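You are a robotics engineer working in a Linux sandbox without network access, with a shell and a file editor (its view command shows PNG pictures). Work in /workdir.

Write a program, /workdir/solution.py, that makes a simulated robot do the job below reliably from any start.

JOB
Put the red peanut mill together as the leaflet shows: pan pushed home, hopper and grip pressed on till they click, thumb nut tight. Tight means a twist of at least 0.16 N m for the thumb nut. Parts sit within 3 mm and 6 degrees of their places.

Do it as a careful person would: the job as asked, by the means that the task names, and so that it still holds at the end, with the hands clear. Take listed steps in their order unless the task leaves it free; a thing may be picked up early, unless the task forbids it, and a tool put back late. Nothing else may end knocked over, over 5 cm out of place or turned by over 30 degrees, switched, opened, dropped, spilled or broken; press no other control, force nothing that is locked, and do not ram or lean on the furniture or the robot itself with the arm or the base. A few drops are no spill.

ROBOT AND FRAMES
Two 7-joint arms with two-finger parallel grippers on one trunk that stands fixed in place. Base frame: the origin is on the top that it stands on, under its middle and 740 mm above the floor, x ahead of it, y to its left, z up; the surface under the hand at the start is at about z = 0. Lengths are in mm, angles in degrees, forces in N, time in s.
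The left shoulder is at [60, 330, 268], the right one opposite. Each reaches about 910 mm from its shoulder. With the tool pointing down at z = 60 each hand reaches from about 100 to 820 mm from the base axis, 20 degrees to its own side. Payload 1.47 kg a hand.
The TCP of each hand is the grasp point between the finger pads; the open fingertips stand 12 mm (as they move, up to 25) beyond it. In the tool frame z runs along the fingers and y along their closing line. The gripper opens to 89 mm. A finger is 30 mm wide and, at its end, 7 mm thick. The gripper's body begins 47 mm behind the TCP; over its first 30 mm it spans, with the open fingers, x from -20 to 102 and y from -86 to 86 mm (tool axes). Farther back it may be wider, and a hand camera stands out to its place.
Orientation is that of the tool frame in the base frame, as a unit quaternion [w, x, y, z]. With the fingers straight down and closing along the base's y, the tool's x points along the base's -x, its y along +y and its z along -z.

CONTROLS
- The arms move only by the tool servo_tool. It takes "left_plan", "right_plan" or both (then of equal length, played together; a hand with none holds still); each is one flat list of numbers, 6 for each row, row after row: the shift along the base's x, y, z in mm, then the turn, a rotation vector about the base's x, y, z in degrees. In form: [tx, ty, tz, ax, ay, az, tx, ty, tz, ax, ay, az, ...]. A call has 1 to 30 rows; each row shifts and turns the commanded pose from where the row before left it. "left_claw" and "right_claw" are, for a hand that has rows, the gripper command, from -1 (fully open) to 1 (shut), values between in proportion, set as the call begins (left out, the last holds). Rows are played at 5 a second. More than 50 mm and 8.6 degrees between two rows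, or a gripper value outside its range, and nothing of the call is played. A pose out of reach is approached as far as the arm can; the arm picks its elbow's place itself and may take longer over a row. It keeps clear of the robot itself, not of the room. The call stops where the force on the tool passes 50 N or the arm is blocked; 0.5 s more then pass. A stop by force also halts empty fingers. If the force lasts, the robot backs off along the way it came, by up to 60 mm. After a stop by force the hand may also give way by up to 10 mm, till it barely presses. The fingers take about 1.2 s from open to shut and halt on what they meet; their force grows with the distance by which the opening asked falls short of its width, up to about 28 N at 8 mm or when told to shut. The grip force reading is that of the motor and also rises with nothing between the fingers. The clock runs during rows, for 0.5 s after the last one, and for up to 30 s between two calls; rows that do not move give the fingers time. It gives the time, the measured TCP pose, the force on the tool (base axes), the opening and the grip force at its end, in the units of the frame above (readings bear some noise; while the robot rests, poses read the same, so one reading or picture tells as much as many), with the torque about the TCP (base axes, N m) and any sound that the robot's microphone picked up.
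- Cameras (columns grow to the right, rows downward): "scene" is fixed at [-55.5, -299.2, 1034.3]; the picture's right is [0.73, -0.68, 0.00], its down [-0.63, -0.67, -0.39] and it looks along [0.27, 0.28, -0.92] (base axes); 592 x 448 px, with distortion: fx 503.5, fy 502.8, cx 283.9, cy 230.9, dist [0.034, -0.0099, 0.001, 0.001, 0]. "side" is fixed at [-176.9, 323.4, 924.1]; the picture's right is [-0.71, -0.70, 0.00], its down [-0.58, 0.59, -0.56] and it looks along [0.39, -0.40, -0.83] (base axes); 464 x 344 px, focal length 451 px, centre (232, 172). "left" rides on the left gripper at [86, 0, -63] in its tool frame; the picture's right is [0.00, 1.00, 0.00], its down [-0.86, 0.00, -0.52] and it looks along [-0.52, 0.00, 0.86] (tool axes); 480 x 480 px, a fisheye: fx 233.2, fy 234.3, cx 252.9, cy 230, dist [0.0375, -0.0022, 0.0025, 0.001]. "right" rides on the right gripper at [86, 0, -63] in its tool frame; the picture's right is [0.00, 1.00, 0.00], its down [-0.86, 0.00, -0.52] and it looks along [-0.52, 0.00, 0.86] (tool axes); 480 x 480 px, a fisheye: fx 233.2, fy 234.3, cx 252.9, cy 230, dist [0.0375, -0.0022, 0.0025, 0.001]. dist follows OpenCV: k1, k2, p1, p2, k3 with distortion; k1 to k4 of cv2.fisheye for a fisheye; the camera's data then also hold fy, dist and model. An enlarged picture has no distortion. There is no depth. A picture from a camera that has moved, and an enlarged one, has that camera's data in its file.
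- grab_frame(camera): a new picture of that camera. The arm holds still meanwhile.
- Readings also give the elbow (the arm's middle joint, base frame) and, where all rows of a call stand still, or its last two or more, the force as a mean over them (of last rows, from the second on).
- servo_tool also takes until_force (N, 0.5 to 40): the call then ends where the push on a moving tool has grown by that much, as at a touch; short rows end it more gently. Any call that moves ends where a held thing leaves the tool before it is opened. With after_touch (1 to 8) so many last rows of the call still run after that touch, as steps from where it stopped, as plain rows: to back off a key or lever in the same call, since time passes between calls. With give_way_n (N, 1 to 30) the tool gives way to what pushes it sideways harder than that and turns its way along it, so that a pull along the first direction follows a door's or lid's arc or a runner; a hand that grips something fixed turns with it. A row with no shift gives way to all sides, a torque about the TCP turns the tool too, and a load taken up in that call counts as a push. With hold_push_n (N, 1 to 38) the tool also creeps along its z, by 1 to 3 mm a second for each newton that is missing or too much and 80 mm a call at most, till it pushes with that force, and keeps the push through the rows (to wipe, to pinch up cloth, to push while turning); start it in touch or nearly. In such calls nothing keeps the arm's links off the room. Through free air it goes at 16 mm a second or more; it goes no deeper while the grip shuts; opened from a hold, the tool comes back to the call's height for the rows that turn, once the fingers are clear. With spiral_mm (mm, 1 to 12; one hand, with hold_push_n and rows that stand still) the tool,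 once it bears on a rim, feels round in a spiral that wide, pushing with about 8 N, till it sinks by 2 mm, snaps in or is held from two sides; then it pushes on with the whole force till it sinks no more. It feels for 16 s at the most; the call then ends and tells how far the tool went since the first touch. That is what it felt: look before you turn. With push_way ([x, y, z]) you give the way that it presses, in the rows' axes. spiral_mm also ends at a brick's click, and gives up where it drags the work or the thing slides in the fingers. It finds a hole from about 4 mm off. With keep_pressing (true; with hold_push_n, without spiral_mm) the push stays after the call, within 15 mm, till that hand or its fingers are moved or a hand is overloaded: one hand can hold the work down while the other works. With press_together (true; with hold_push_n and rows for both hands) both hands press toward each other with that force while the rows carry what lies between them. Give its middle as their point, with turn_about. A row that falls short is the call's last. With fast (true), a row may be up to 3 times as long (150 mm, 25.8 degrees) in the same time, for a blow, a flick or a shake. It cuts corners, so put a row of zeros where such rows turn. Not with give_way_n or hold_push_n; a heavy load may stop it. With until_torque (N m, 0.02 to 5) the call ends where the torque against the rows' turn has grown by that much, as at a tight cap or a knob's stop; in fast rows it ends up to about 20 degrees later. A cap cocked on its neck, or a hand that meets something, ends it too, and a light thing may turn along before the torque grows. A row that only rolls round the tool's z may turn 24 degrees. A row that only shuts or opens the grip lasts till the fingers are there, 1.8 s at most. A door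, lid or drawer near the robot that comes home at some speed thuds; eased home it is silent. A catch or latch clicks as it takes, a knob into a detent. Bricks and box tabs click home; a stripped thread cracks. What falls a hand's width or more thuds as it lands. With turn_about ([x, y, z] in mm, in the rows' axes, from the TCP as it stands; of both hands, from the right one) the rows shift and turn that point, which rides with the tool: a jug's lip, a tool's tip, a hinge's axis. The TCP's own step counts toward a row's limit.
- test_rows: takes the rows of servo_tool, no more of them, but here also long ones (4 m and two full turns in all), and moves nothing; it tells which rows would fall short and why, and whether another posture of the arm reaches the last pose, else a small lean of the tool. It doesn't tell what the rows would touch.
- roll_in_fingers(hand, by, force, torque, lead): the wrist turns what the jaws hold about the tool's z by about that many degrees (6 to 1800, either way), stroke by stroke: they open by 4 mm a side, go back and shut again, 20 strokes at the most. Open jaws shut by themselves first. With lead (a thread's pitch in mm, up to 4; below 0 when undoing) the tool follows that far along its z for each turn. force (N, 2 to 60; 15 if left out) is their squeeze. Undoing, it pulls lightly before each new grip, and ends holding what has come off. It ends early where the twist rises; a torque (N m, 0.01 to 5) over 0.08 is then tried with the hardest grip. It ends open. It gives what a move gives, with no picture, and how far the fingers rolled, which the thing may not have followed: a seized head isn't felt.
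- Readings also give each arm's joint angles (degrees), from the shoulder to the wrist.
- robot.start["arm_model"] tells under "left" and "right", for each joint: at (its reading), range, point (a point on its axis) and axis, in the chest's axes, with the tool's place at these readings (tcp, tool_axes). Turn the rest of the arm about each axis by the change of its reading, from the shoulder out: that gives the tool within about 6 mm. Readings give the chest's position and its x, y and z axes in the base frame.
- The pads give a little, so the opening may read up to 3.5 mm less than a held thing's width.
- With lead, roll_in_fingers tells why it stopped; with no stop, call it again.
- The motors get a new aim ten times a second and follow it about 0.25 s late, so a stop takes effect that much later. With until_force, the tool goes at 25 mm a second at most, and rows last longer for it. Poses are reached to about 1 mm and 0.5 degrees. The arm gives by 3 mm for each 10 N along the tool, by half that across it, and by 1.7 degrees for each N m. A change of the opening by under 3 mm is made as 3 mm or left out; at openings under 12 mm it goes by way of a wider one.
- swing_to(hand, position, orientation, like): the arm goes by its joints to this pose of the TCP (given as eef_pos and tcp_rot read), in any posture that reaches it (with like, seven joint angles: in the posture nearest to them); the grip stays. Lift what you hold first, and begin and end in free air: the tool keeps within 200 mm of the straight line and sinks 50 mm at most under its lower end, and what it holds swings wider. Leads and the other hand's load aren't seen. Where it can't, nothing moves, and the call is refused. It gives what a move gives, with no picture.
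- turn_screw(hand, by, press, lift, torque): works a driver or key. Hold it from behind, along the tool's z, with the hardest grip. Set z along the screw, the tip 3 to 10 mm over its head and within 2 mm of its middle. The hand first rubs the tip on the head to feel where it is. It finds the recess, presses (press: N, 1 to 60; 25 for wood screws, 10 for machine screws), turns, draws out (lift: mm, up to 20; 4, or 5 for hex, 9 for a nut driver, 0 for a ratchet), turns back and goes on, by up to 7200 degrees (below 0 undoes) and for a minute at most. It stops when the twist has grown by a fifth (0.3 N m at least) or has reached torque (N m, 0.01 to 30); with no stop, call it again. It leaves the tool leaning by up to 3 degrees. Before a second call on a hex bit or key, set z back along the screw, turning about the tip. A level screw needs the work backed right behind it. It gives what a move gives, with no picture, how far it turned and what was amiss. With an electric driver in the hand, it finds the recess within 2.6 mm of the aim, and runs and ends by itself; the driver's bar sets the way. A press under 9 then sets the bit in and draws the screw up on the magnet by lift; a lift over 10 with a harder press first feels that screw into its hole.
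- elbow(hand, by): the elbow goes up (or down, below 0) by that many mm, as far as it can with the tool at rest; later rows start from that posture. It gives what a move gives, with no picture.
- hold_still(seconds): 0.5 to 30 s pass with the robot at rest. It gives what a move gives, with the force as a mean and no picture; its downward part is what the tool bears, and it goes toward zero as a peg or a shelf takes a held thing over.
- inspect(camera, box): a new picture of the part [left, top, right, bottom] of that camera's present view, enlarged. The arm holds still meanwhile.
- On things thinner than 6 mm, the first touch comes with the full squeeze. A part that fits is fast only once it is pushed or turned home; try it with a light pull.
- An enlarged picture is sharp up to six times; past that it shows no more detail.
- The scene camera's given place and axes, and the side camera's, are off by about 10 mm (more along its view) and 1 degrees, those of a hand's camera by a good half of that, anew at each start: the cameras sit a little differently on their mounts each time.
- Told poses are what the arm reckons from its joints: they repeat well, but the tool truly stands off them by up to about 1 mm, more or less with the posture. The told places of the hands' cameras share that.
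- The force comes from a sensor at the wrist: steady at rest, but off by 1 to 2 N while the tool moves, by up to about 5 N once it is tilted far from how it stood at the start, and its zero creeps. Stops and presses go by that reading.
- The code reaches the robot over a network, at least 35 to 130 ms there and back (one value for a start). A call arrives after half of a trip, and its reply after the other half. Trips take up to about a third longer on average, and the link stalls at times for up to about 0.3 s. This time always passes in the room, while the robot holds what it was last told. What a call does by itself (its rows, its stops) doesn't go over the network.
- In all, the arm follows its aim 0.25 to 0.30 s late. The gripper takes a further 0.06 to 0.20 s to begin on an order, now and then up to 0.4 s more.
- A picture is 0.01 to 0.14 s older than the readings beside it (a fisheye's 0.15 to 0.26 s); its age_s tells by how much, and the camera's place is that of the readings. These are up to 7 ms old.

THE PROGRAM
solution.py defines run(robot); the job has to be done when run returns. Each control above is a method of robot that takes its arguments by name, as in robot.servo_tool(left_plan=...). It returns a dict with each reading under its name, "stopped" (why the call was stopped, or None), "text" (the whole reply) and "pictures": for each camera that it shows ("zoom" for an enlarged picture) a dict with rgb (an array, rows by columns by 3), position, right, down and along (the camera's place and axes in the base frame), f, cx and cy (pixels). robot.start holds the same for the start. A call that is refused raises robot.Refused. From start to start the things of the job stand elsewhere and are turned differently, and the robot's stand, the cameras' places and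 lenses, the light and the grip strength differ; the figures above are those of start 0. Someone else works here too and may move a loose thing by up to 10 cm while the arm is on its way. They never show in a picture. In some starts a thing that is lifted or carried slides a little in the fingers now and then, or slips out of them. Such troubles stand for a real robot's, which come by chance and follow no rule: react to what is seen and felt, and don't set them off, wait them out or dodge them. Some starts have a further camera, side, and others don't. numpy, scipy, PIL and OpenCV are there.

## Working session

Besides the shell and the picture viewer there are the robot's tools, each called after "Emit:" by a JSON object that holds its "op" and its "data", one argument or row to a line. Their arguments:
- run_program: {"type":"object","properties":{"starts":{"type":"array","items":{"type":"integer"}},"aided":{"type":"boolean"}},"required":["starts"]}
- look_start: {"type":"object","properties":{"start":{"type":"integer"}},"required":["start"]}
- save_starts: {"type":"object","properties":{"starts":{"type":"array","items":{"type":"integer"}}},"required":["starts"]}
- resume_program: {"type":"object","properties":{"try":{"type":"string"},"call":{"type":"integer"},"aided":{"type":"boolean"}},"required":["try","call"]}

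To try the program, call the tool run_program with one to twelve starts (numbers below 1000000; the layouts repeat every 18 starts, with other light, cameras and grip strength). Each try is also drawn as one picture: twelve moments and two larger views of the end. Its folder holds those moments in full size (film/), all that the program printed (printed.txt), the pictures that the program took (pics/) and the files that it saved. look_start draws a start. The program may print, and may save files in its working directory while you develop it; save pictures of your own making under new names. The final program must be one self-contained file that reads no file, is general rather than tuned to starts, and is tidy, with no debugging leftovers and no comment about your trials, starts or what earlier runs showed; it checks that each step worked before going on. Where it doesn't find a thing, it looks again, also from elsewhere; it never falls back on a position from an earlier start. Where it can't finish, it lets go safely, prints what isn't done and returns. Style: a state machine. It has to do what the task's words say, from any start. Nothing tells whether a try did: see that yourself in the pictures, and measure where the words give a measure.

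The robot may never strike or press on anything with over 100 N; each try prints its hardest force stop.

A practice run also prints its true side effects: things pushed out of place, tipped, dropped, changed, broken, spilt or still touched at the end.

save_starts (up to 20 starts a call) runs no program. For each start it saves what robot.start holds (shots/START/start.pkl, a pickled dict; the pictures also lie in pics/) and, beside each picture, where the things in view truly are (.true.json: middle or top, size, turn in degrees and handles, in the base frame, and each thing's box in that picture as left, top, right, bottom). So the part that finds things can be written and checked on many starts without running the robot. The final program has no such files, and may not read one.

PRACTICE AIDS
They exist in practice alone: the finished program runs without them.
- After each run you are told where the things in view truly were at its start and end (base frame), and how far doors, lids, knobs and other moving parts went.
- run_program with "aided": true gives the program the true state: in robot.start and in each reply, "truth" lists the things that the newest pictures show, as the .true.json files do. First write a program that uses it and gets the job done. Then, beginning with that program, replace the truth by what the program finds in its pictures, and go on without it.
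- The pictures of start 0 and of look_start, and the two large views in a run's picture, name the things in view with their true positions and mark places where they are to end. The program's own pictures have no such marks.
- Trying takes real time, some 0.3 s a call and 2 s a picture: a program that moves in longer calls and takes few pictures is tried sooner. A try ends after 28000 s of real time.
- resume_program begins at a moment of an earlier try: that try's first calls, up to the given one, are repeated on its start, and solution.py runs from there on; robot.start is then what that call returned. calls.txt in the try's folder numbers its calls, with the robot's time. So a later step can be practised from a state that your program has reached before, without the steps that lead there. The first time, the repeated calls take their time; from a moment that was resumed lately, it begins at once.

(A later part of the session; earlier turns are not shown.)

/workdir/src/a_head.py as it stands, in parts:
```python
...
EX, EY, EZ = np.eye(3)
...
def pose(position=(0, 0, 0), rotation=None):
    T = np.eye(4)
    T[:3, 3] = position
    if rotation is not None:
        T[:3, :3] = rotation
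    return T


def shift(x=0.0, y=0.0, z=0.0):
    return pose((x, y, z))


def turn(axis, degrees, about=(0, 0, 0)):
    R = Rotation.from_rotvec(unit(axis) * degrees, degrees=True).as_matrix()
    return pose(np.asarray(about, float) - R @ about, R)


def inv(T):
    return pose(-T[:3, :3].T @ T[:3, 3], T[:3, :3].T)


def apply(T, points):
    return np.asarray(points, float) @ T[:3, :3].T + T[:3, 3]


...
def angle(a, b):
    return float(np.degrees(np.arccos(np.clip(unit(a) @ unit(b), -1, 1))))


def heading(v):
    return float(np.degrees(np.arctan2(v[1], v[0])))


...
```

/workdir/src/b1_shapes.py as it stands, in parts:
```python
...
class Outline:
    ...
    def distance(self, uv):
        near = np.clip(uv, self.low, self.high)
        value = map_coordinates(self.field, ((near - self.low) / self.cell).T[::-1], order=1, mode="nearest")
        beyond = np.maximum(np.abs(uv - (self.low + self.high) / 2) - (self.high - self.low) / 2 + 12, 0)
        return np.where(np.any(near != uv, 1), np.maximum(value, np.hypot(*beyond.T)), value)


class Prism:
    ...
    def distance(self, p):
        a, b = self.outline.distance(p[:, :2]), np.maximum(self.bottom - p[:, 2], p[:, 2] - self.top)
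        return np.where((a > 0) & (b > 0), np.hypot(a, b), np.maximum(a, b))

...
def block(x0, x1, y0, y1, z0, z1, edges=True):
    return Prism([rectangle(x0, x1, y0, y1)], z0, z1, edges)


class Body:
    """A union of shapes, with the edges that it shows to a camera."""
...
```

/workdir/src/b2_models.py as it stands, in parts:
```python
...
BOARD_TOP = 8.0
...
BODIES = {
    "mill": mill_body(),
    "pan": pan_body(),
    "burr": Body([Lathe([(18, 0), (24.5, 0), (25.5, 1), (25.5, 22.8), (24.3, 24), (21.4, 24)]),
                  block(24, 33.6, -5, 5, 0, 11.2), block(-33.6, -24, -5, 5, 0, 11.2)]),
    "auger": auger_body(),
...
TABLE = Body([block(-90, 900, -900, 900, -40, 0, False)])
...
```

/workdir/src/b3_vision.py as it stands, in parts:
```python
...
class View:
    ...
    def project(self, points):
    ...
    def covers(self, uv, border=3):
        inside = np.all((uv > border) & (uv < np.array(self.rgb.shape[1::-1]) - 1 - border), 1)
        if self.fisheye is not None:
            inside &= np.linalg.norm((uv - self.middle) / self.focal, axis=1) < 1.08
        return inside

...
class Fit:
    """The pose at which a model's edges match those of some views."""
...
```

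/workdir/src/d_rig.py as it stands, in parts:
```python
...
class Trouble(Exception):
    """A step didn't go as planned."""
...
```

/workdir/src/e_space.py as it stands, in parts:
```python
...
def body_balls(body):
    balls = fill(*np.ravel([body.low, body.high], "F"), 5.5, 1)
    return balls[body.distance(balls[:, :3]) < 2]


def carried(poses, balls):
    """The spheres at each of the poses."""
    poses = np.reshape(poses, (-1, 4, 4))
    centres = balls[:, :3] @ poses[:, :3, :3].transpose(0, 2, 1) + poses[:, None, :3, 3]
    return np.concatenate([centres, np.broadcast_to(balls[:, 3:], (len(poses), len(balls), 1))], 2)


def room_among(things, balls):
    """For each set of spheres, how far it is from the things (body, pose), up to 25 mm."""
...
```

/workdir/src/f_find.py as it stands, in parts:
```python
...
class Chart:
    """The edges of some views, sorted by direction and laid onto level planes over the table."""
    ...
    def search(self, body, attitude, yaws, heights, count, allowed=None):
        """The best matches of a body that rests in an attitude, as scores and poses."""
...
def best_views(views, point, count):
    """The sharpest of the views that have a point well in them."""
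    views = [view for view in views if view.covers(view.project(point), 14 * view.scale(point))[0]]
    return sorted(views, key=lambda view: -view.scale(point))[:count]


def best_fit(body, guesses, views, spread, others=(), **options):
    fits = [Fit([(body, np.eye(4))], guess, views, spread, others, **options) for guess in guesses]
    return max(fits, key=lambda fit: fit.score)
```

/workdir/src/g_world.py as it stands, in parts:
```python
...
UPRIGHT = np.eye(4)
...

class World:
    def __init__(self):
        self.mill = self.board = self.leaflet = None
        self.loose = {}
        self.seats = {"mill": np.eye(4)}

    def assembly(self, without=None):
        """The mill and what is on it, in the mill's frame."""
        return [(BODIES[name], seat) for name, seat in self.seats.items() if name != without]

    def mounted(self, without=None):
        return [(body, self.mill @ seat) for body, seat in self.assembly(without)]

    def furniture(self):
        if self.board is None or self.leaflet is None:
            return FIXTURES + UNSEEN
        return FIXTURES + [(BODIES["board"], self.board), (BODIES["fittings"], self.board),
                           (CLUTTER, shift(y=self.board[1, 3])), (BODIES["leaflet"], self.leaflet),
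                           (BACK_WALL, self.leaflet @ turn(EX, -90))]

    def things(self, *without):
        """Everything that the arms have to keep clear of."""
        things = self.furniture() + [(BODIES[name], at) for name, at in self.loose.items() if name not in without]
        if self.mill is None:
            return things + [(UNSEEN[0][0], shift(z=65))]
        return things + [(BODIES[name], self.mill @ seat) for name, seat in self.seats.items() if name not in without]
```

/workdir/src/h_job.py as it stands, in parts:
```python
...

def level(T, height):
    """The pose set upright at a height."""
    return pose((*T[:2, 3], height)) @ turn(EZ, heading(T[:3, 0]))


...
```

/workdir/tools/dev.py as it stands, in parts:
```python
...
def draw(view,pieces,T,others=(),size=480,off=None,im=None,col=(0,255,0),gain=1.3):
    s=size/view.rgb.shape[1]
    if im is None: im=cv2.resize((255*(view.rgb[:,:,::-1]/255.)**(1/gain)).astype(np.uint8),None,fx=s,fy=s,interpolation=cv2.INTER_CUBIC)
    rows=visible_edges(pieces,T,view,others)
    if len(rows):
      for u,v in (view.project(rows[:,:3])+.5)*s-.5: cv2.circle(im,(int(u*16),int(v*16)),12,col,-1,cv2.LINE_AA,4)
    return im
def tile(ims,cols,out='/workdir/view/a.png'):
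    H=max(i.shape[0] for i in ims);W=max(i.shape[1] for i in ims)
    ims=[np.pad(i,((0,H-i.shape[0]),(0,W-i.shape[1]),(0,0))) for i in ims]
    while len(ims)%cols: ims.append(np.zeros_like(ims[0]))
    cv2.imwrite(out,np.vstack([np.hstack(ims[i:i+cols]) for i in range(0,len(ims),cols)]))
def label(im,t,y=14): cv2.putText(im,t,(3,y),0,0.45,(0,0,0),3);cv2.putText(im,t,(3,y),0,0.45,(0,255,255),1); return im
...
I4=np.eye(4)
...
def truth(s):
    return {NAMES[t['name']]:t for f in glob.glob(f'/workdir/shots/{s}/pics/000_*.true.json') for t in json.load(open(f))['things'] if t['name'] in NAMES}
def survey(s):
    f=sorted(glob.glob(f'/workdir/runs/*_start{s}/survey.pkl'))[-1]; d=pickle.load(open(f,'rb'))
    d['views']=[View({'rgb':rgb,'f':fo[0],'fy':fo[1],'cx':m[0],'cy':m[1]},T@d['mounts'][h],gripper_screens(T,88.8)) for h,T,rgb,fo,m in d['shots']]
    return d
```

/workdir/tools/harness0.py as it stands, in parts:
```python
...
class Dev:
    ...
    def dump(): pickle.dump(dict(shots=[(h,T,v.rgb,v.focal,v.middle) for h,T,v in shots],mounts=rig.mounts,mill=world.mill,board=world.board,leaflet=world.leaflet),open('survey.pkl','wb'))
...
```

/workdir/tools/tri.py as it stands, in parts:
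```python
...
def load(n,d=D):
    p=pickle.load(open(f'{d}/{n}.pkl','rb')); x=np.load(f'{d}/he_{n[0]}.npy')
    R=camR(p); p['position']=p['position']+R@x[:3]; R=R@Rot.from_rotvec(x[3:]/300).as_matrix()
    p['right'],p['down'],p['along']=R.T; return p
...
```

```bash
cd /workdir && python3 - <<'E'
import re
s=open('src/h_job.py').read()
i=s.index('def level(T, height)')
open('src/h_job.py','w').write(s[:i].rstrip()+'\n')
E
cat > src/g2_locate.py <<'E'


def level(T, height):
    """The pose set upright at a height."""
    return pose((*T[:2, 3], height)) @ turn(EZ, heading(T[:3, 0]))


def find_mill(views):
    body, fits = BODIES["mill"], []
    for view in views:
        red = (view.rgb[..., 0] > 2.0 * view.rgb[..., 1] + 8) & (view.rgb[..., 2] > 0.7 * view.rgb[..., 1])
        if red.mean() > 0.02:
            for _, guess in Chart([view]).search(body, UPRIGHT, range(0, 360, 5), [BOARD_TOP], 2):
                spins = [guess @ turn(EZ, spin) for spin in (0, 90, 180, 270)]
                fit = best_fit(body, spins, [view], (5, 5, 8, 0.8, 0.8, 3))
                if view.covers(view.project(apply(fit.pose, body.centre)), 40)[0]:
                    fits.append(fit)
    fit = max(fits, key=lambda fit: fit.score, default=None)
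    return level(fit.pose, BOARD_TOP) if fit and fit.score > 0.3 else None


def find_furniture(chart, views, others):
    """The poses of the board and of the leaflet behind it."""
    matches = chart.search(BODIES["board"], UPRIGHT, np.arange(-102, -78, 0.5), [0], 3)
    board = best_fit(BODIES["board"], [at for _, at in matches], views, (4, 4, 0, 0, 0, 0.7), others, play=2)

    def behind(poses):
        gaps = np.array([apply(inv(board.pose) @ at, [(0, -210, 0), (0, 210, 0)])[:, 1].min() for at in poses]) - 140
        return (gaps > 12) & (gaps < 150)

    lower_edge = Body([block(-1, 1, -210, 210, 0, 2)], 4.0)
    matches = chart.search(lower_edge, UPRIGHT, np.arange(-8, 8.1, 0.5), [0], 3, behind)
    guesses = [at @ shift(y=y) @ turn(EX, 90) for _, at in matches for y in (-20, 0, 20)]
    leaflet = best_fit(BODIES["leaflet"], guesses, views, (2, 7, 0, 0, 0, 0.5), others, play=2)
    if min(board.score, leaflet.score) < 0.3:
        raise Trouble("the board or the leaflet wasn't made out")
    return board.pose, leaflet.pose


# How a part is likely to rest: its tilt, the step of its turns about the vertical, and its heights.
RESTS = {"pan": [(0, 5, (0, 8))], "hopper": [(0, 360, (0, 8))], "crank": [(0, 5, (0, 8, 16))],
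         "cover": [(0, 360, (0, 4, 8))], "auger": [(0, 30, (0, 8)), (88, 8, (0, 8))], "burr": [(0, 15, (0, 8))],
         "grip": [(82, 15, (0, 8)), (0, 360, (0, 8))], "nut": [(0, 360, (0, 8)), (45, 30, (0,))]}


def find_part(name, chart, views, things, count=3):
    """Fits of a part, the best first, at places where it is clear of the things."""
    body, fits = BODIES[name], []
    core = body_balls(body) * (1, 1, 1, 0)

    def free(poses):
        return room_among(things, carried(poses, core)) > -8

    for tilt, step, heights in RESTS[name]:
        for score, guess in chart.search(body, turn(EY, tilt), range(0, 360, step), heights, count, free):
            middle = apply(guess, body.centre)
            fit = Fit([(body, UPRIGHT)], guess, best_views(views, middle, 3), (2.5, 2.5, 3, 9, 9, 4), things)
            fit.chart=score
            fits.append(fit)
    return sorted(fits, key=lambda fit: -fit.score)
E
git init -q . 2>/dev/null; mv src/g_world.py src/g1_world.py
cat > tools/t_find.py <<'E'
exec(open('/workdir/tools/dev.py').read())
for s in map(int,sys.argv[1:]):
    d=survey(s); tr=truth(s); t=time.time(); w=World(); w.mill=d['mill']; views=d['views']
    chart=Chart(views); w.board,w.leaflet=find_furniture(chart,views,w.mounted())
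    print('start',s,round(time.time()-t,1))
    for n in RESTS:
        t=time.time(); fits=find_part(n,chart,views,w.things()); b=BODIES[n]
        e=[np.linalg.norm(apply(f.pose,b.centre)-tr[n]['centre']) for f in fits]
        f=fits[0]; wrong=[(round(f.score,2),round(f.chart,2)) for f,x in zip(fits,e) if x>15][:1]
        right=[(round(f.score,2),round(f.chart,2)) for f,x in zip(fits,e) if x<=15][:1]
        print(f"  {n:7s} {'OK ' if e[0]<4 else 'BAD'} err {e[0]:5.1f} tilt {angle(f.pose[:3,2],EZ):4.0f}/{tr[n]['tilt']:3.0f} right {right} wrong {wrong} t {time.time()-t:.1f}",flush=True)
        w.loose[n]=f.pose
    pickle.dump((w.mill,w.board,w.leaflet,w.loose),open(f'/workdir/shots/{s}/world.pkl','wb'))
E
python3 tools/t_find.py 0 1 2 3 4 5 6 7 8 > /tmp/o1 2>&1 & python3 tools/t_find.py 9 10 11 12 13 14 15 16 17 > /tmp/o2 2>&1; wait; cat /tmp/o1 /tmp/o2
```

```text
start 0 3.5
  pan     OK  err   2.0 tilt   10/  9 right [(0.54, 0.72)] wrong [(0.43, 0.64)] t 1.3
  hopper  OK  err   2.0 tilt    0/  0 right [(0.65, 0.75)] wrong [(0.22, 0.54)] t 0.4
  crank   OK  err   2.1 tilt    4/  0 right [(0.53, 0.69)] wrong [(0.28, 0.54)] t 1.7
  cover   OK  err   3.7 tilt    1/  0 right [(0.6, 0.74)] wrong [(0.44, 0.51)] t 0.9
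  auger   BAD err 300.7 tilt   77/  0 right [(0.37, 0.62)] wrong [(0.52, 0.56)] t 2.8
  burr    OK  err   1.6 tilt    1/  0 right [(0.56, 0.8)] wrong [(0.0, 0.53)] t 0.6
  grip    BAD err 281.1 tilt   12/ 82 right [] wrong [(0.37, 0.62)] t 1.4
  nut     OK  err   1.3 tilt    1/  0 right [(0.72, 0.7)] wrong [(0.6, 0.63)] t 1.2
start 1 3.6
  pan     OK  err   2.4 tilt    2/  0 right [(0.42, 0.77)] wrong [(0.36, 0.65)] t 1.9
  hopper  OK  err   3.1 tilt    0/  0 right [(0.51, 0.64)] wrong [(0.25, 0.53)] t 0.6
  crank   BAD err   4.1 tilt    5/  0 right [(0.44, 0.66)] wrong [(0.24, 0.6)] t 1.7
  cover   BAD err   4.1 tilt    5/  0 right [(0.56, 0.73)] wrong [(0.35, 0.61)] t 0.7
  auger   OK  err   1.4 tilt   95/ 90 right [(0.31, 0.64)] wrong [(0.23, 0.55)] t 2.3
  burr    OK  err   2.5 tilt    8/  0 right [(0.46, 0.78)] wrong [(0.15, 0.51)] t 1.1
  grip    BAD err 156.8 tilt   80/ 84 right [(0.34, 0.64)] wrong [(0.37, 0.62)] t 1.3
  nut     OK  err   1.5 tilt    5/  0 right [(0.57, 0.65)] wrong [(0.38, 0.61)] t 1.5
start 2 2.9
  pan     OK  err   1.3 tilt    1/  0 right [(0.58, 0.79)] wrong [(0.5, 0.68)] t 1.7
  hopper  OK  err   1.9 tilt    0/  0 right [(0.63, 0.75)] wrong [(0.2, 0.5)] t 0.8
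  crank   OK  err   1.9 tilt    4/  0 right [(0.48, 0.68)] wrong [(0.25, 0.54)] t 1.4
  cover   OK  err   2.1 tilt    3/  0 right [(0.62, 0.79)] wrong [(0.35, 0.49)] t 0.4
  auger   OK  err   1.3 tilt    0/  0 right [(0.35, 0.64)] wrong [(0.3, 0.57)] t 2.2
  burr    OK  err   1.2 tilt    1/  0 right [(0.5, 0.76)] wrong [(0.29, 0.54)] t 0.8
  grip    BAD err 359.4 tilt    2/ 83 right [] wrong [(0.28, 0.56)] t 1.1
  nut     BAD err 185.2 tilt   14/ 48 right [(0.35, 0.55)] wrong [(0.44, 0.6)] t 0.9
start 3 3.5
  pan     OK  err   1.3 tilt    1/  0 right [(0.53, 0.78)] wrong [(0.44, 0.7)] t 1.6
  hopper  OK  err   2.4 tilt    0/  0 right [(0.58, 0.74)] wrong [(0.28, 0.55)] t 0.7
  crank   OK  err   0.9 tilt    3/  0 right [(0.47, 0.7)] wrong [(0.22, 0.55)] t 2.0
  cover   OK  err   3.4 tilt    1/  0 right [(0.58, 0.77)] wrong [(0.33, 0.63)] t 0.8
  auger   OK  err   1.6 tilt    0/  0 right [(0.39, 0.67)] wrong [(0.24, 0.51)] t 2.4
  burr    OK  err   1.4 tilt    0/  0 right [(0.5, 0.76)] wrong [(0.3, 0.5)] t 1.0
  grip    OK  err   1.8 tilt   81/ 83 right [(0.39, 0.67)] wrong [(0.27, 0.66)] t 1.4
  nut     OK  err   1.9 tilt    1/  0 right [(0.58, 0.73)] wrong [(0.5, 0.59)] t 1.0
start 4 3.0
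  pan     OK  err   0.6 tilt    1/  0 right [(0.53, 0.78)] wrong [(0.43, 0.66)] t 1.7
  hopper  OK  err   1.3 tilt    0/  0 right [(0.6, 0.74)] wrong [(0.2, 0.51)] t 0.7
  crank   OK  err   2.5 tilt    3/  0 right [(0.54, 0.74)] wrong [(0.33, 0.53)] t 2.2
  cover   OK  err   3.2 tilt    4/  0 right [(0.6, 0.78)] wrong [(0.3, 0.62)] t 0.9
  auger   OK  err   2.2 tilt    1/  0 right [(0.35, 0.66)] wrong [(0.31, 0.55)] t 3.6
  burr    OK  err   0.9 tilt    1/  0 right [(0.48, 0.77)] wrong [(0.36, 0.54)] t 1.0
  grip    BAD err 517.6 tilt    9/ 83 right [(0.47, 0.62)] wrong [(0.47, 0.6)] t 1.5
  nut     BAD err   7.1 tilt   41/  0 right [(0.48, 0.69)] wrong [(0.42, 0.61)] t 1.2
start 5 3.9
  pan     OK  err   1.0 tilt    2/  0 right [(0.45, 0.76)] wrong [(0.39, 0.68)] t 2.2
  hopper  OK  err   2.4 tilt    1/  0 right [(0.6, 0.75)] wrong [(0.24, 0.5)] t 0.7
  crank   OK  err   3.7 tilt   19/  8 right [(0.43, 0.71)] wrong [(0.27, 0.56)] t 1.9
  cover   OK  err   2.3 tilt    0/  0 right [(0.57, 0.76)] wrong [(0.35, 0.5)] t 0.6
  auger   OK  err   3.1 tilt    0/  0 right [(0.32, 0.6)] wrong [(0.29, 0.58)] t 2.9
  burr    OK  err   1.0 tilt   14/ 12 right [(0.48, 0.73)] wrong [(0.27, 0.52)] t 0.9
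  grip    BAD err  69.4 tilt    3/ 84 right [(0.46, 0.6)] wrong [(0.54, 0.55)] t 1.5
  nut     OK  err   1.0 tilt    2/  0 right [(0.62, 0.69)] wrong [(0.51, 0.63)] t 0.8
start 6 4.4
  pan     OK  err   1.6 tilt    1/  0 right [(0.58, 0.8)] wrong [(0.51, 0.69)] t 2.1
  hopper  OK  err   1.0 tilt    0/  0 right [(0.63, 0.76)] wrong [(0.24, 0.5)] t 0.5
  crank   BAD err 195.3 tilt    5/ 13 right [(0.41, 0.61)] wrong [(0.52, 0.55)] t 2.5
  cover   OK  err   2.5 tilt    4/  0 right [(0.61, 0.79)] wrong [(0.43, 0.52)] t 0.7
  auger   OK  err   1.9 tilt    1/  0 right [(0.4, 0.63)] wrong [(0.36, 0.55)] t 3.3
  burr    OK  err   1.0 tilt   11/ 10 right [(0.45, 0.71)] wrong [(0.23, 0.48)] t 0.9
  grip    BAD err 413.6 tilt   10/ 84 right [] wrong [(0.48, 0.58)] t 1.9
  nut     BAD err 558.3 tilt   44/  0 right [] wrong [(0.4, 0.53)] t 1.0
start 7 2.5
  pan     OK  err   1.6 tilt    8/  7 right [(0.53, 0.76)] wrong [(0.37, 0.68)] t 1.4
  hopper  OK  err   2.0 tilt    1/  0 right [(0.65, 0.77)] wrong [(0.23, 0.53)] t 0.7
  crank   OK  err   1.6 tilt   26/ 28 right [(0.48, 0.69)] wrong [(0.43, 0.54)] t 2.2
  cover   OK  err   3.6 tilt    2/  0 right [(0.61, 0.79)] wrong [(0.32, 0.61)] t 0.4
  auger   BAD err 394.0 tilt   79/  0 right [(0.41, 0.66)] wrong [(0.59, 0.56)] t 2.8
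  burr    OK  err   3.5 tilt    0/  0 right [(0.47, 0.75)] wrong [(0.23, 0.51)] t 0.8
  grip    BAD err   4.2 tilt   77/104 right [(0.41, 0.62)] wrong [(0.33, 0.61)] t 1.4
  nut     OK  err   0.9 tilt    1/  0 right [(0.63, 0.71)] wrong [(0.47, 0.56)] t 1.0
start 8 3.3
  pan     OK  err   2.0 tilt   13/ 14 right [(0.56, 0.71)] wrong [(0.5, 0.65)] t 1.9
  hopper  OK  err   2.2 tilt    0/  0 right [(0.67, 0.78)] wrong [(0.17, 0.49)] t 0.6
  crank   OK  err   3.2 tilt    2/  0 right [(0.38, 0.68)] wrong [(0.24, 0.56)] t 1.5
  cover   OK  err   3.3 tilt    2/  0 right [(0.63, 0.77)] wrong [(0.43, 0.58)] t 0.8
  auger   BAD err   9.3 tilt    2/  0 right [(0.37, 0.59)] wrong [(0.27, 0.56)] t 3.5
  burr    OK  err   3.6 tilt   12/ 14 right [(0.48, 0.7)] wrong [(0.28, 0.53)] t 0.6
  grip    BAD err  85.8 tilt   14/104 right [(0.3, 0.59)] wrong [(0.39, 0.55)] t 1.6
  nut     OK  err   3.5 tilt   49/ 49 right [(0.58, 0.64)] wrong [(0.49, 0.55)] t 1.0
start 9 3.6
  pan     OK  err   2.1 tilt    7/  6 right [(0.43, 0.71)] wrong [(0.36, 0.63)] t 2.0
  hopper  OK  err   2.1 tilt    0/  0 right [(0.59, 0.75)] wrong [(0.29, 0.54)] t 0.5
  crank   OK  err   3.4 tilt    1/  0 right [(0.41, 0.69)] wrong [(0.25, 0.59)] t 1.6
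  cover   OK  err   2.8 tilt    2/  0 right [(0.59, 0.78)] wrong [(0.33, 0.61)] t 0.5
  auger   OK  err   3.0 tilt   91/ 92 right [(0.37, 0.6)] wrong [(0.21, 0.58)] t 3.4
  burr    OK  err   1.2 tilt    1/  0 right [(0.43, 0.75)] wrong [(0.24, 0.5)] t 0.8
  grip    OK  err   1.6 tilt   83/ 84 right [(0.51, 0.63)] wrong [(0.31, 0.6)] t 1.7
  nut     OK  err   3.3 tilt   22/  0 right [(0.66, 0.72)] wrong [(0.42, 0.61)] t 0.6
start 10 2.5
  pan     OK  err   2.7 tilt    1/  0 right [(0.53, 0.78)] wrong [(0.41, 0.68)] t 1.9
  hopper  OK  err   1.4 tilt    0/  0 right [(0.67, 0.78)] wrong [(0.22, 0.53)] t 0.7
  crank   OK  err   2.4 tilt    2/  0 right [(0.46, 0.72)] wrong [(0.27, 0.55)] t 1.8
  cover   OK  err   2.3 tilt   16/ 16 right [(0.63, 0.77)] wrong [(0.33, 0.6)] t 0.7
  auger   BAD err 494.1 tilt   87/ 92 right [] wrong [(0.28, 0.57)] t 2.7
  burr    OK  err   1.8 tilt   19/ 20 right [(0.42, 0.64)] wrong [(0.19, 0.52)] t 0.9
  grip    OK  err   2.2 tilt   80/ 83 right [(0.4, 0.61)] wrong [(0.37, 0.61)] t 1.2
  nut     OK  err   0.4 tilt    2/  0 right [(0.66, 0.78)] wrong [(0.47, 0.67)] t 0.6
start 11 3.5
  pan     OK  err   1.2 tilt    1/  0 right [(0.46, 0.71)] wrong [(0.33, 0.63)] t 1.6
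  hopper  OK  err   2.1 tilt    0/  0 right [(0.54, 0.73)] wrong [(0.21, 0.49)] t 0.6
  crank   BAD err 245.2 tilt   10/  6 right [(0.47, 0.72)] wrong [(0.52, 0.52)] t 1.9
  cover   OK  err   2.2 tilt    2/  0 right [(0.55, 0.74)] wrong [(0.33, 0.6)] t 0.6
  auger   OK  err   2.0 tilt    0/  0 right [(0.34, 0.58)] wrong [(0.24, 0.57)] t 3.0
  burr    OK  err   1.7 tilt   19/ 19 right [(0.44, 0.66)] wrong [(0.26, 0.5)] t 0.9
  grip    BAD err 475.6 tilt    6/ 65 right [(0.37, 0.56)] wrong [(0.46, 0.59)] t 1.8
  nut     BAD err   7.1 tilt   32/  0 right [(0.62, 0.65)] wrong [(0.42, 0.52)] t 1.3
start 12 3.5
  pan     OK  err   1.3 tilt   14/ 13 right [(0.47, 0.72)] wrong [(0.38, 0.63)] t 1.5
  hopper  OK  err   3.2 tilt    0/  0 right [(0.64, 0.77)] wrong [(0.32, 0.58)] t 0.6
  crank   OK  err   3.4 tilt   14/ 14 right [(0.52, 0.69)] wrong [(0.25, 0.58)] t 1.9
  cover   OK  err   2.8 tilt    1/  0 right [(0.58, 0.77)] wrong [(0.48, 0.52)] t 0.5
  auger   BAD err   7.6 tilt   87/ 92 right [(0.39, 0.67)] wrong [(0.36, 0.62)] t 2.6
  burr    OK  err   2.5 tilt    7/ 12 right [(0.42, 0.68)] wrong [(0.23, 0.52)] t 0.7
  grip    BAD err 377.1 tilt   12/ 84 right [(0.35, 0.61)] wrong [(0.46, 0.6)] t 1.3
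  nut     BAD err 587.0 tilt    2/  0 right [(0.47, 0.66)] wrong [(0.59, 0.52)] t 1.0
start 13 3.3
  pan     OK  err   0.8 tilt    1/  0 right [(0.55, 0.8)] wrong [(0.45, 0.7)] t 1.6
  hopper  OK  err   2.3 tilt    0/  0 right [(0.6, 0.77)] wrong [(0.32, 0.59)] t 0.6
  crank   OK  err   3.3 tilt    5/  0 right [(0.54, 0.76)] wrong [(0.24, 0.57)] t 1.8
  cover   OK  err   2.7 tilt    1/  0 right [(0.65, 0.8)] wrong [(0.38, 0.58)] t 0.4
  auger   OK  err   3.7 tilt    2/  0 right [(0.43, 0.78)] wrong [(0.22, 0.54)] t 2.6
  burr    OK  err   1.9 tilt    2/  0 right [(0.45, 0.73)] wrong [(0.28, 0.54)] t 0.8
  grip    BAD err 614.9 tilt   10/ 82 right [(0.42, 0.61)] wrong [(0.46, 0.56)] t 1.3
  nut     BAD err 603.0 tilt    5/  0 right [(0.49, 0.62)] wrong [(0.51, 0.63)] t 1.2
start 14 4.3
  pan     OK  err   1.5 tilt    1/  0 right [(0.57, 0.83)] wrong [(0.52, 0.7)] t 2.1
  hopper  OK  err   1.7 tilt    1/  0 right [(0.56, 0.75)] wrong [(0.21, 0.5)] t 0.8
  crank   BAD err   4.3 tilt    3/  0 right [(0.59, 0.72)] wrong [(0.26, 0.56)] t 2.1
  cover   OK  err   1.2 tilt    1/  0 right [(0.62, 0.78)] wrong [(0.37, 0.55)] t 0.7
  auger   OK  err   3.0 tilt    0/  0 right [(0.45, 0.67)] wrong [(0.26, 0.55)] t 2.8
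  burr    OK  err   1.6 tilt    0/  0 right [(0.43, 0.76)] wrong [(0.21, 0.51)] t 0.9
  grip    BAD err 375.3 tilt    8/ 83 right [] wrong [(0.38, 0.6)] t 1.6
  nut     BAD err   4.9 tilt   38/  0 right [(0.59, 0.69)] wrong [(0.52, 0.56)] t 1.3
start 15 2.8
  pan     OK  err   0.5 tilt    1/  0 right [(0.56, 0.78)] wrong [(0.45, 0.68)] t 1.7
  hopper  OK  err   1.8 tilt    0/  0 right [(0.58, 0.71)] wrong [(0.26, 0.53)] t 0.7
  crank   OK  err   1.2 tilt    5/  5 right [(0.52, 0.73)] wrong [(0.43, 0.56)] t 1.9
  cover   OK  err   2.8 tilt    1/  0 right [(0.61, 0.76)] wrong [(0.36, 0.65)] t 0.6
  auger   OK  err   1.3 tilt    1/  0 right [(0.43, 0.71)] wrong [(0.43, 0.56)] t 3.5
  burr    OK  err   1.4 tilt    2/  0 right [(0.47, 0.77)] wrong [(0.23, 0.53)] t 0.8
  grip    BAD err 253.6 tilt    4/ 83 right [(0.32, 0.56)] wrong [(0.33, 0.55)] t 1.4
  nut     OK  err   2.5 tilt   45/ 44 right [(0.5, 0.66)] wrong [(0.45, 0.66)] t 1.0
start 16 3.9
  pan     BAD err   4.9 tilt    8/  0 right [(0.41, 0.74)] wrong [(0.36, 0.64)] t 1.9
  hopper  BAD err   4.0 tilt    0/  0 right [(0.51, 0.71)] wrong [(0.21, 0.5)] t 0.8
  crank   BAD err   4.1 tilt    8/ 26 right [(0.28, 0.56)] wrong [(0.24, 0.52)] t 1.7
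  cover   BAD err   4.8 tilt    3/  0 right [(0.52, 0.78)] wrong [(0.29, 0.59)] t 0.6
  auger   BAD err   5.0 tilt   91/ 92 right [(0.36, 0.62)] wrong [(0.32, 0.51)] t 2.8
  burr    OK  err   3.8 tilt   10/  0 right [(0.39, 0.74)] wrong [(0.0, 0.5)] t 0.5
  grip    BAD err 645.4 tilt    2/ 83 right [] wrong [(0.45, 0.59)] t 1.3
  nut     OK  err   3.0 tilt   32/  0 right [(0.51, 0.63)] wrong [(0.46, 0.53)] t 1.3
start 17 3.7
  pan     OK  err   2.1 tilt    2/  0 right [(0.54, 0.78)] wrong [(0.46, 0.67)] t 1.5
  hopper  OK  err   2.1 tilt    0/  0 right [(0.63, 0.78)] wrong [(0.18, 0.52)] t 1.0
  crank   OK  err   1.1 tilt    1/  0 right [(0.53, 0.73)] wrong [(0.25, 0.55)] t 2.0
  cover   BAD err   4.3 tilt   15/ 14 right [(0.61, 0.77)] wrong [(0.3, 0.6)] t 0.8
  auger   OK  err   4.0 tilt    2/  0 right [(0.25, 0.58)] wrong [(0.23, 0.54)] t 2.3
  burr    OK  err   2.5 tilt    0/  0 right [(0.42, 0.74)] wrong [(0.3, 0.53)] t 1.0
  grip    BAD err 278.5 tilt   12/ 84 right [(0.48, 0.6)] wrong [(0.48, 0.62)] t 1.8
  nut     BAD err   5.1 tilt   24/  0 right [(0.61, 0.68)] wrong [(0.44, 0.56)] t 1.0
```

```bash
cd /workdir && cat > tools/t_find2.py <<'E'
exec(open('/workdir/tools/dev.py').read())
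out=[]
for s in map(int,sys.argv[2:]):
    d=survey(s); tr=truth(s); w=World(); views=d['views']
    w.mill,w.board,w.leaflet,_=pickle.load(open(f'/workdir/shots/{s}/world.pkl','rb'))
    chart=Chart(views)
    for n in RESTS:
        fits=find_part(n,chart,views,w.things(),6); b=BODIES[n]
        out+=[(s,n,f.pose,f.score,f.scores,f.chart,apply(f.pose,b.centre)-tr[n]['centre']) for f in fits]
pickle.dump(out,open(sys.argv[1],'wb'))
E
python3 tools/t_find2.py /tmp/c1.pkl 0 1 2 3 4 5 6 7 8 > /tmp/o1 2>&1 & python3 tools/t_find2.py /tmp/c2.pkl 9 10 11 12 13 14 15 16 17 > /tmp/o2 2>&1; wait; cat /tmp/o1 /tmp/o2
cat > /tmp/a.py <<'E'
exec(open('/workdir/tools/dev.py').read())
C=pickle.load(open('/tmp/c1.pkl','rb'))+pickle.load(open('/tmp/c2.pkl','rb'))
for n in ('hopper','cover','pan','burr'):
    E=np.array([max([c for c in C if c[0]==s and c[1]==n],key=lambda c:c[3])[6] for s in range(18)])
    print(n,E.mean(0),E.std(0))
ims=[]
for n in ('grip','nut','auger','crank'):
  for s in range(18):
    d=survey(s)
    cs=sorted([c for c in C if c[0]==s and c[1]==n],key=lambda c:-c[3])
    for c in [c for c in cs if np.linalg.norm(c[6])<15][:1]+[c for c in cs if np.linalg.norm(c[6])>15][:1]:
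        P=apply(c[2],BODIES[n].centre); vs=best_views(d['views'],P,1)
        if not vs: continue
        u=vs[0].project(P)[0]; im=cv2.resize(cv2.getRectSubPix(np.ascontiguousarray(vs[0].rgb[:,:,::-1]),(80,80),tuple(u)),(110,110))
        ims.append(label(im,f"{s} {'OK' if np.linalg.norm(c[6])<15 else 'x'} {c[3]:.2f}"))
tile(ims,16)
E
python3 /tmp/a.py
```

```text
hopper [0.35 0.26 1.71] [0.53 0.45 1.26]
cover [-0.11  0.19  2.8 ] [0.79 0.62 0.95]
pan [0.12 0.32 0.61] [0.76 1.11 1.24]
burr [-0.08  0.19  0.4 ] [0.67 0.76 1.84]
```

View /workdir/view/a.png

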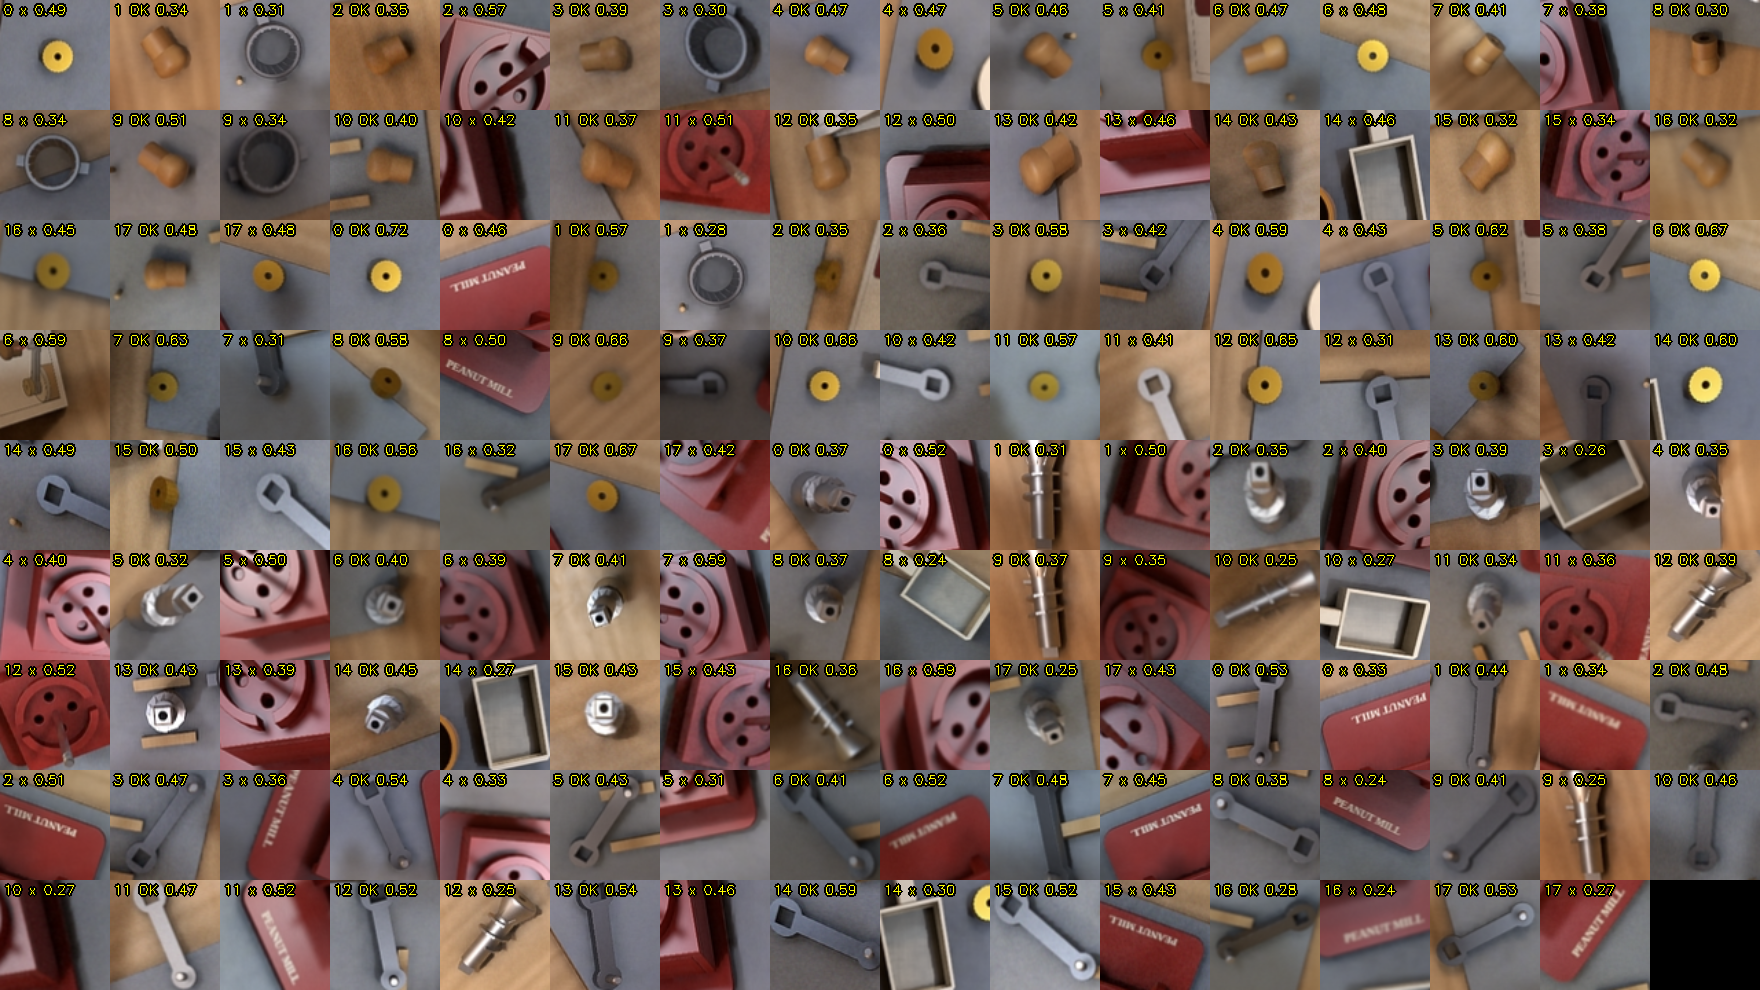

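```bash
cd /workdir && python3 - <<'E'
s=open('src/g2_locate.py').read()
i=s.index('# How a part is likely')
s=s[:i]+'''# How a part is likely to rest: its tilt, the step of its turns about the vertical, and its heights.
RESTS = {"pan": [(0, 5, (0, 8))], "hopper": [(0, 360, (0, 8))], "cover": [(0, 360, (0, 4, 8))],
         "crank": [(0, 5, (0, 8, 16))], "burr": [(0, 15, (0, 8))], "auger": [(0, 30, (0, 8)), (90, 8, (0, 8))],
         "nut": [(0, 360, (0, 8)), (45, 30, (0,))], "grip": [(83, 15, (0, 8))]}


def find_part(name, chart, views, things, count=4):
    """Fits of a part, the best first, at places where it is clear of the things."""
    body, fits = BODIES[name], []
    core = body_balls(body) * (1, 1, 1, 0)
    core = core[body.distance(core[:, :3]) < 0.5]
    solids = [(each, at) for each, at in things if each not in FLOOR]

    def free(poses):
        return room_among(solids, carried(poses, core)) > -1.5

    for tilt, step, heights in RESTS[name]:
        for score, guess in chart.search(body, turn(EY, tilt), range(0, 360, step), heights, count, free):
            middle = apply(guess, body.centre)
            fit = Fit([(body, UPRIGHT)], guess, best_views(views, middle, 3), (2.5, 2.5, 3, 9, 9, 4), things)
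            fit.chart=score
            fits.append(fit)
    return sorted(fits, key=lambda fit: -fit.score)
'''
open('src/g2_locate.py','w').write(s)
s=open('src/g1_world.py').read()
s=s.replace('''

class World:''','''FLOOR = (TABLE, BODIES["board"], BODIES["fittings"])


class World:''')
open('src/g1_world.py','w').write(s)
E
sed -i "s/if e\[0\]<4 else/if e[0]<8 else/" tools/t_find.py
python3 tools/t_find.py 0 1 2 3 4 5 6 7 8 > /tmp/o1 2>&1 & python3 tools/t_find.py 9 10 11 12 13 14 15 16 17 > /tmp/o2 2>&1; wait; cat /tmp/o1 /tmp/o2 | grep -E "start|BAD|auger|nut|grip" | cut -c1-100
```

```text
start 0 3.4
  auger   OK  err   1.6 tilt    0/  0 right [(0.37, 0.62)] wrong [(0.31, 0.56)] t 4.0
  nut     OK  err   1.3 tilt    1/  0 right [(0.72, 0.7)] wrong [(0.23, 0.56)] t 2.0
  grip    OK  err   2.3 tilt   86/ 82 right [(0.34, 0.54)] wrong [(0.29, 0.55)] t 1.4
start 1 3.7
  auger   BAD err 212.8 tilt    2/ 90 right [(0.31, 0.64)] wrong [(0.31, 0.4)] t 3.4
  nut     OK  err   1.5 tilt    5/  0 right [(0.57, 0.65)] wrong [(0.32, 0.56)] t 2.0
  grip    OK  err   3.1 tilt   80/ 84 right [(0.4, 0.63)] wrong [(0.27, 0.64)] t 1.0
start 2 3.5
  auger   OK  err   1.3 tilt    0/  0 right [(0.35, 0.64)] wrong [(0.21, 0.45)] t 4.1
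  nut     BAD err 135.3 tilt    5/ 48 right [(0.35, 0.55)] wrong [(0.44, 0.53)] t 1.6
  grip    OK  err   2.3 tilt   81/ 83 right [(0.35, 0.58)] wrong [(0.29, 0.51)] t 1.2
start 3 4.0
  auger   OK  err   1.6 tilt    0/  0 right [(0.39, 0.67)] wrong [(0.24, 0.51)] t 3.8
  nut     OK  err   1.9 tilt    1/  0 right [(0.58, 0.73)] wrong [(0.57, 0.48)] t 2.1
  grip    OK  err   1.8 tilt   81/ 83 right [(0.39, 0.66)] wrong [(0.37, 0.51)] t 1.1
start 4 3.7
  auger   OK  err   2.2 tilt    1/  0 right [(0.35, 0.66)] wrong [(0.27, 0.5)] t 3.4
  nut     OK  err   0.4 tilt    2/  0 right [(0.59, 0.71)] wrong [(0.42, 0.61)] t 1.5
  grip    OK  err   2.2 tilt   84/ 83 right [(0.47, 0.62)] wrong [(0.37, 0.53)] t 1.0
start 5 4.2
  auger   OK  err   3.1 tilt    0/  0 right [(0.32, 0.6)] wrong [(0.19, 0.52)] t 3.9
  nut     OK  err   1.0 tilt    2/  0 right [(0.62, 0.69)] wrong [(0.51, 0.63)] t 1.3
  grip    OK  err   2.3 tilt   80/ 84 right [(0.46, 0.6)] wrong [(0.28, 0.46)] t 1.3
start 6 3.5
  auger   BAD err 598.4 tilt   89/  0 right [(0.4, 0.63)] wrong [(0.59, 0.42)] t 3.2
  nut     OK  err   1.2 tilt    1/  0 right [(0.67, 0.79)] wrong [(0.28, 0.49)] t 2.3
  grip    OK  err   1.4 tilt   83/ 84 right [(0.47, 0.57)] wrong [(0.3, 0.47)] t 1.3
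start 7 4.3
  auger   OK  err   1.9 tilt    1/  0 right [(0.41, 0.66)] wrong [(0.19, 0.52)] t 4.0
  nut     OK  err   0.9 tilt    1/  0 right [(0.63, 0.71)] wrong [(0.47, 0.56)] t 1.7
  grip    BAD err 493.8 tilt   82/104 right [(0.41, 0.61)] wrong [(0.42, 0.52)] t 1.2
start 8 3.5
  auger   BAD err   9.3 tilt    2/  0 right [(0.37, 0.59)] wrong [(0.27, 0.48)] t 4.2
  nut     OK  err   3.5 tilt   49/ 49 right [(0.58, 0.64)] wrong [(0.34, 0.55)] t 2.0
  grip    BAD err 500.3 tilt   95/104 right [(0.3, 0.58)] wrong [(0.36, 0.51)] t 0.8
start 9 3.5
  auger   OK  err   2.9 tilt   91/ 92 right [(0.37, 0.61)] wrong [(0.21, 0.56)] t 3.4
  nut     OK  err   3.3 tilt   22/  0 right [(0.66, 0.72)] wrong [(0.42, 0.61)] t 2.0
  grip    OK  err   1.6 tilt   83/ 84 right [(0.51, 0.62)] wrong [(0.35, 0.48)] t 1.2
start 10 4.4
  auger   BAD err 539.2 tilt   86/ 92 right [(0.2, 0.58)] wrong [(0.27, 0.55)] t 4.6
  nut     BAD err 334.8 tilt    4/  0 right [] wrong [(0.47, 0.67)] t 1.9
  grip    OK  err   2.2 tilt   80/ 83 right [(0.4, 0.61)] wrong [(0.21, 0.56)] t 1.7
start 11 3.6
  auger   OK  err   2.0 tilt    0/  0 right [(0.34, 0.58)] wrong [(0.14, 0.44)] t 3.6
  nut     OK  err   1.2 tilt    3/  0 right [(0.57, 0.74)] wrong [(0.42, 0.6)] t 1.6
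  grip    BAD err 269.7 tilt   87/ 65 right [(0.38, 0.57)] wrong [(0.38, 0.51)] t 1.2
start 12 2.8
  auger   OK  err   7.1 tilt   87/ 92 right [(0.39, 0.7)] wrong [(0.2, 0.53)] t 3.9
  nut     OK  err   1.7 tilt    4/  0 right [(0.65, 0.73)] wrong [(0.34, 0.46)] t 2.0
  grip    OK  err   7.8 tilt   98/ 84 right [(0.27, 0.61)] wrong [(0.23, 0.51)] t 1.5
start 13 4.7
  auger   OK  err   3.7 tilt    2/  0 right [(0.43, 0.78)] wrong [(0.21, 0.41)] t 3.7
  nut     OK  err   1.4 tilt    3/  0 right [(0.6, 0.66)] wrong [(0.51, 0.63)] t 1.9
  grip    OK  err   1.4 tilt   85/ 82 right [(0.41, 0.6)] wrong [(0.37, 0.52)] t 1.2
start 14 3.8
  auger   OK  err   3.0 tilt    0/  0 right [(0.45, 0.67)] wrong [(0.24, 0.51)] t 3.0
  nut     OK  err   4.5 tilt   11/  0 right [(0.6, 0.76)] wrong [(0.52, 0.56)] t 2.0
  grip    OK  err   3.2 tilt   79/ 83 right [(0.43, 0.57)] wrong [(0.31, 0.64)] t 1.3
start 15 3.9
  auger   OK  err   1.3 tilt    1/  0 right [(0.43, 0.71)] wrong [(0.21, 0.48)] t 2.8
  nut     OK  err   2.5 tilt   45/ 44 right [(0.5, 0.66)] wrong [(0.4, 0.54)] t 1.8
  grip    BAD err 638.2 tilt   82/ 83 right [(0.32, 0.55)] wrong [(0.43, 0.49)] t 0.8
start 16 3.8
  auger   OK  err   1.0 tilt   88/ 92 right [(0.31, 0.61)] wrong [(0.17, 0.46)] t 3.3
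  nut     OK  err   3.1 tilt    4/  0 right [(0.56, 0.69)] wrong [(0.44, 0.53)] t 1.7
  grip    OK  err   4.8 tilt   82/ 83 right [(0.32, 0.55)] wrong [(0.27, 0.51)] t 1.2
start 17 3.4
  auger   BAD err 357.6 tilt   18/  0 right [(0.25, 0.58)] wrong [(0.26, 0.49)] t 4.3
  nut     OK  err   1.2 tilt    1/  0 right [(0.67, 0.76)] wrong [(0.36, 0.49)] t 2.2
  grip    OK  err   2.3 tilt   81/ 84 right [(0.48, 0.59)] wrong [(0.24, 0.5)] t 1.0
```

```bash
cd /workdir && cat > tools/t_find2.py <<'E'
exec(open('/workdir/tools/dev.py').read())
out=[]
for s in map(int,sys.argv[2:]):
    d=survey(s); tr=truth(s); w=World(); views=d['views']
    w.mill,w.board,w.leaflet,_=pickle.load(open(f'/workdir/shots/{s}/world.pkl','rb'))
    chart=Chart(views)
    for n in RESTS:
        fits=find_part(n,chart,views,w.things(),6); b=BODIES[n]
        out+=[(s,n,f.pose,f.score,f.scores,f.chart,apply(f.pose,b.centre)-tr[n]['centre']) for f in fits]
        ok=[f for f in fits if np.linalg.norm(apply(f.pose,b.centre)-tr[n]['centre'])<12]
        if ok: w.loose[n]=ok[0].pose
        else: print('missing',s,n)
    pickle.dump((w.mill,w.board,w.leaflet,w.loose),open(f'/workdir/shots/{s}/world.pkl','wb'))
pickle.dump(out,open(sys.argv[1],'wb'))
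E
python3 tools/t_find2.py /tmp/c1.pkl 0 1 2 3 4 5 6 7 8 > /tmp/o1 2>&1 & python3 tools/t_find2.py /tmp/c2.pkl 9 10 11 12 13 14 15 16 17 > /tmp/o2 2>&1; wait; cat /tmp/o1 /tmp/o2
cat > /tmp/a.py <<'E'
exec(open('/workdir/tools/dev.py').read())
C=pickle.load(open('/tmp/c1.pkl','rb'))+pickle.load(open('/tmp/c2.pkl','rb'))
ims=[]
for s in range(18):
  d=survey(s); w=World(); w.mill,w.board,w.leaflet,_=pickle.load(open(f'/workdir/shots/{s}/world.pkl','rb'))
  for n in RESTS:
    cs=sorted([c for c in C if c[0]==s and c[1]==n],key=lambda c:-c[3])
    ok=[c for c in cs if np.linalg.norm(c[6])<15][:1]; bad=[c for c in cs if np.linalg.norm(c[6])>30][:1]
    if ok and bad and bad[0][3]>ok[0][3]-0.04:
      for c in ok+bad:
        P=apply(c[2],BODIES[n].centre); vs=best_views(d['views'],P,1)
        if not vs: continue
        u=vs[0].project(P)[0]*2; im=cv2.getRectSubPix(draw(vs[0],[(BODIES[n],I4)],c[2],w.things(),960,gain=1),(220,220),tuple(u))
        ims.append(label(label(im,f"{s} {n} {'OK' if np.linalg.norm(c[6])<15 else 'x'} {c[3]:.2f} {c[5]:.2f}"),str(np.round(c[4],2)),30))
tile(ims,8)
E
python3 /tmp/a.py
```

```text
(no output)
```

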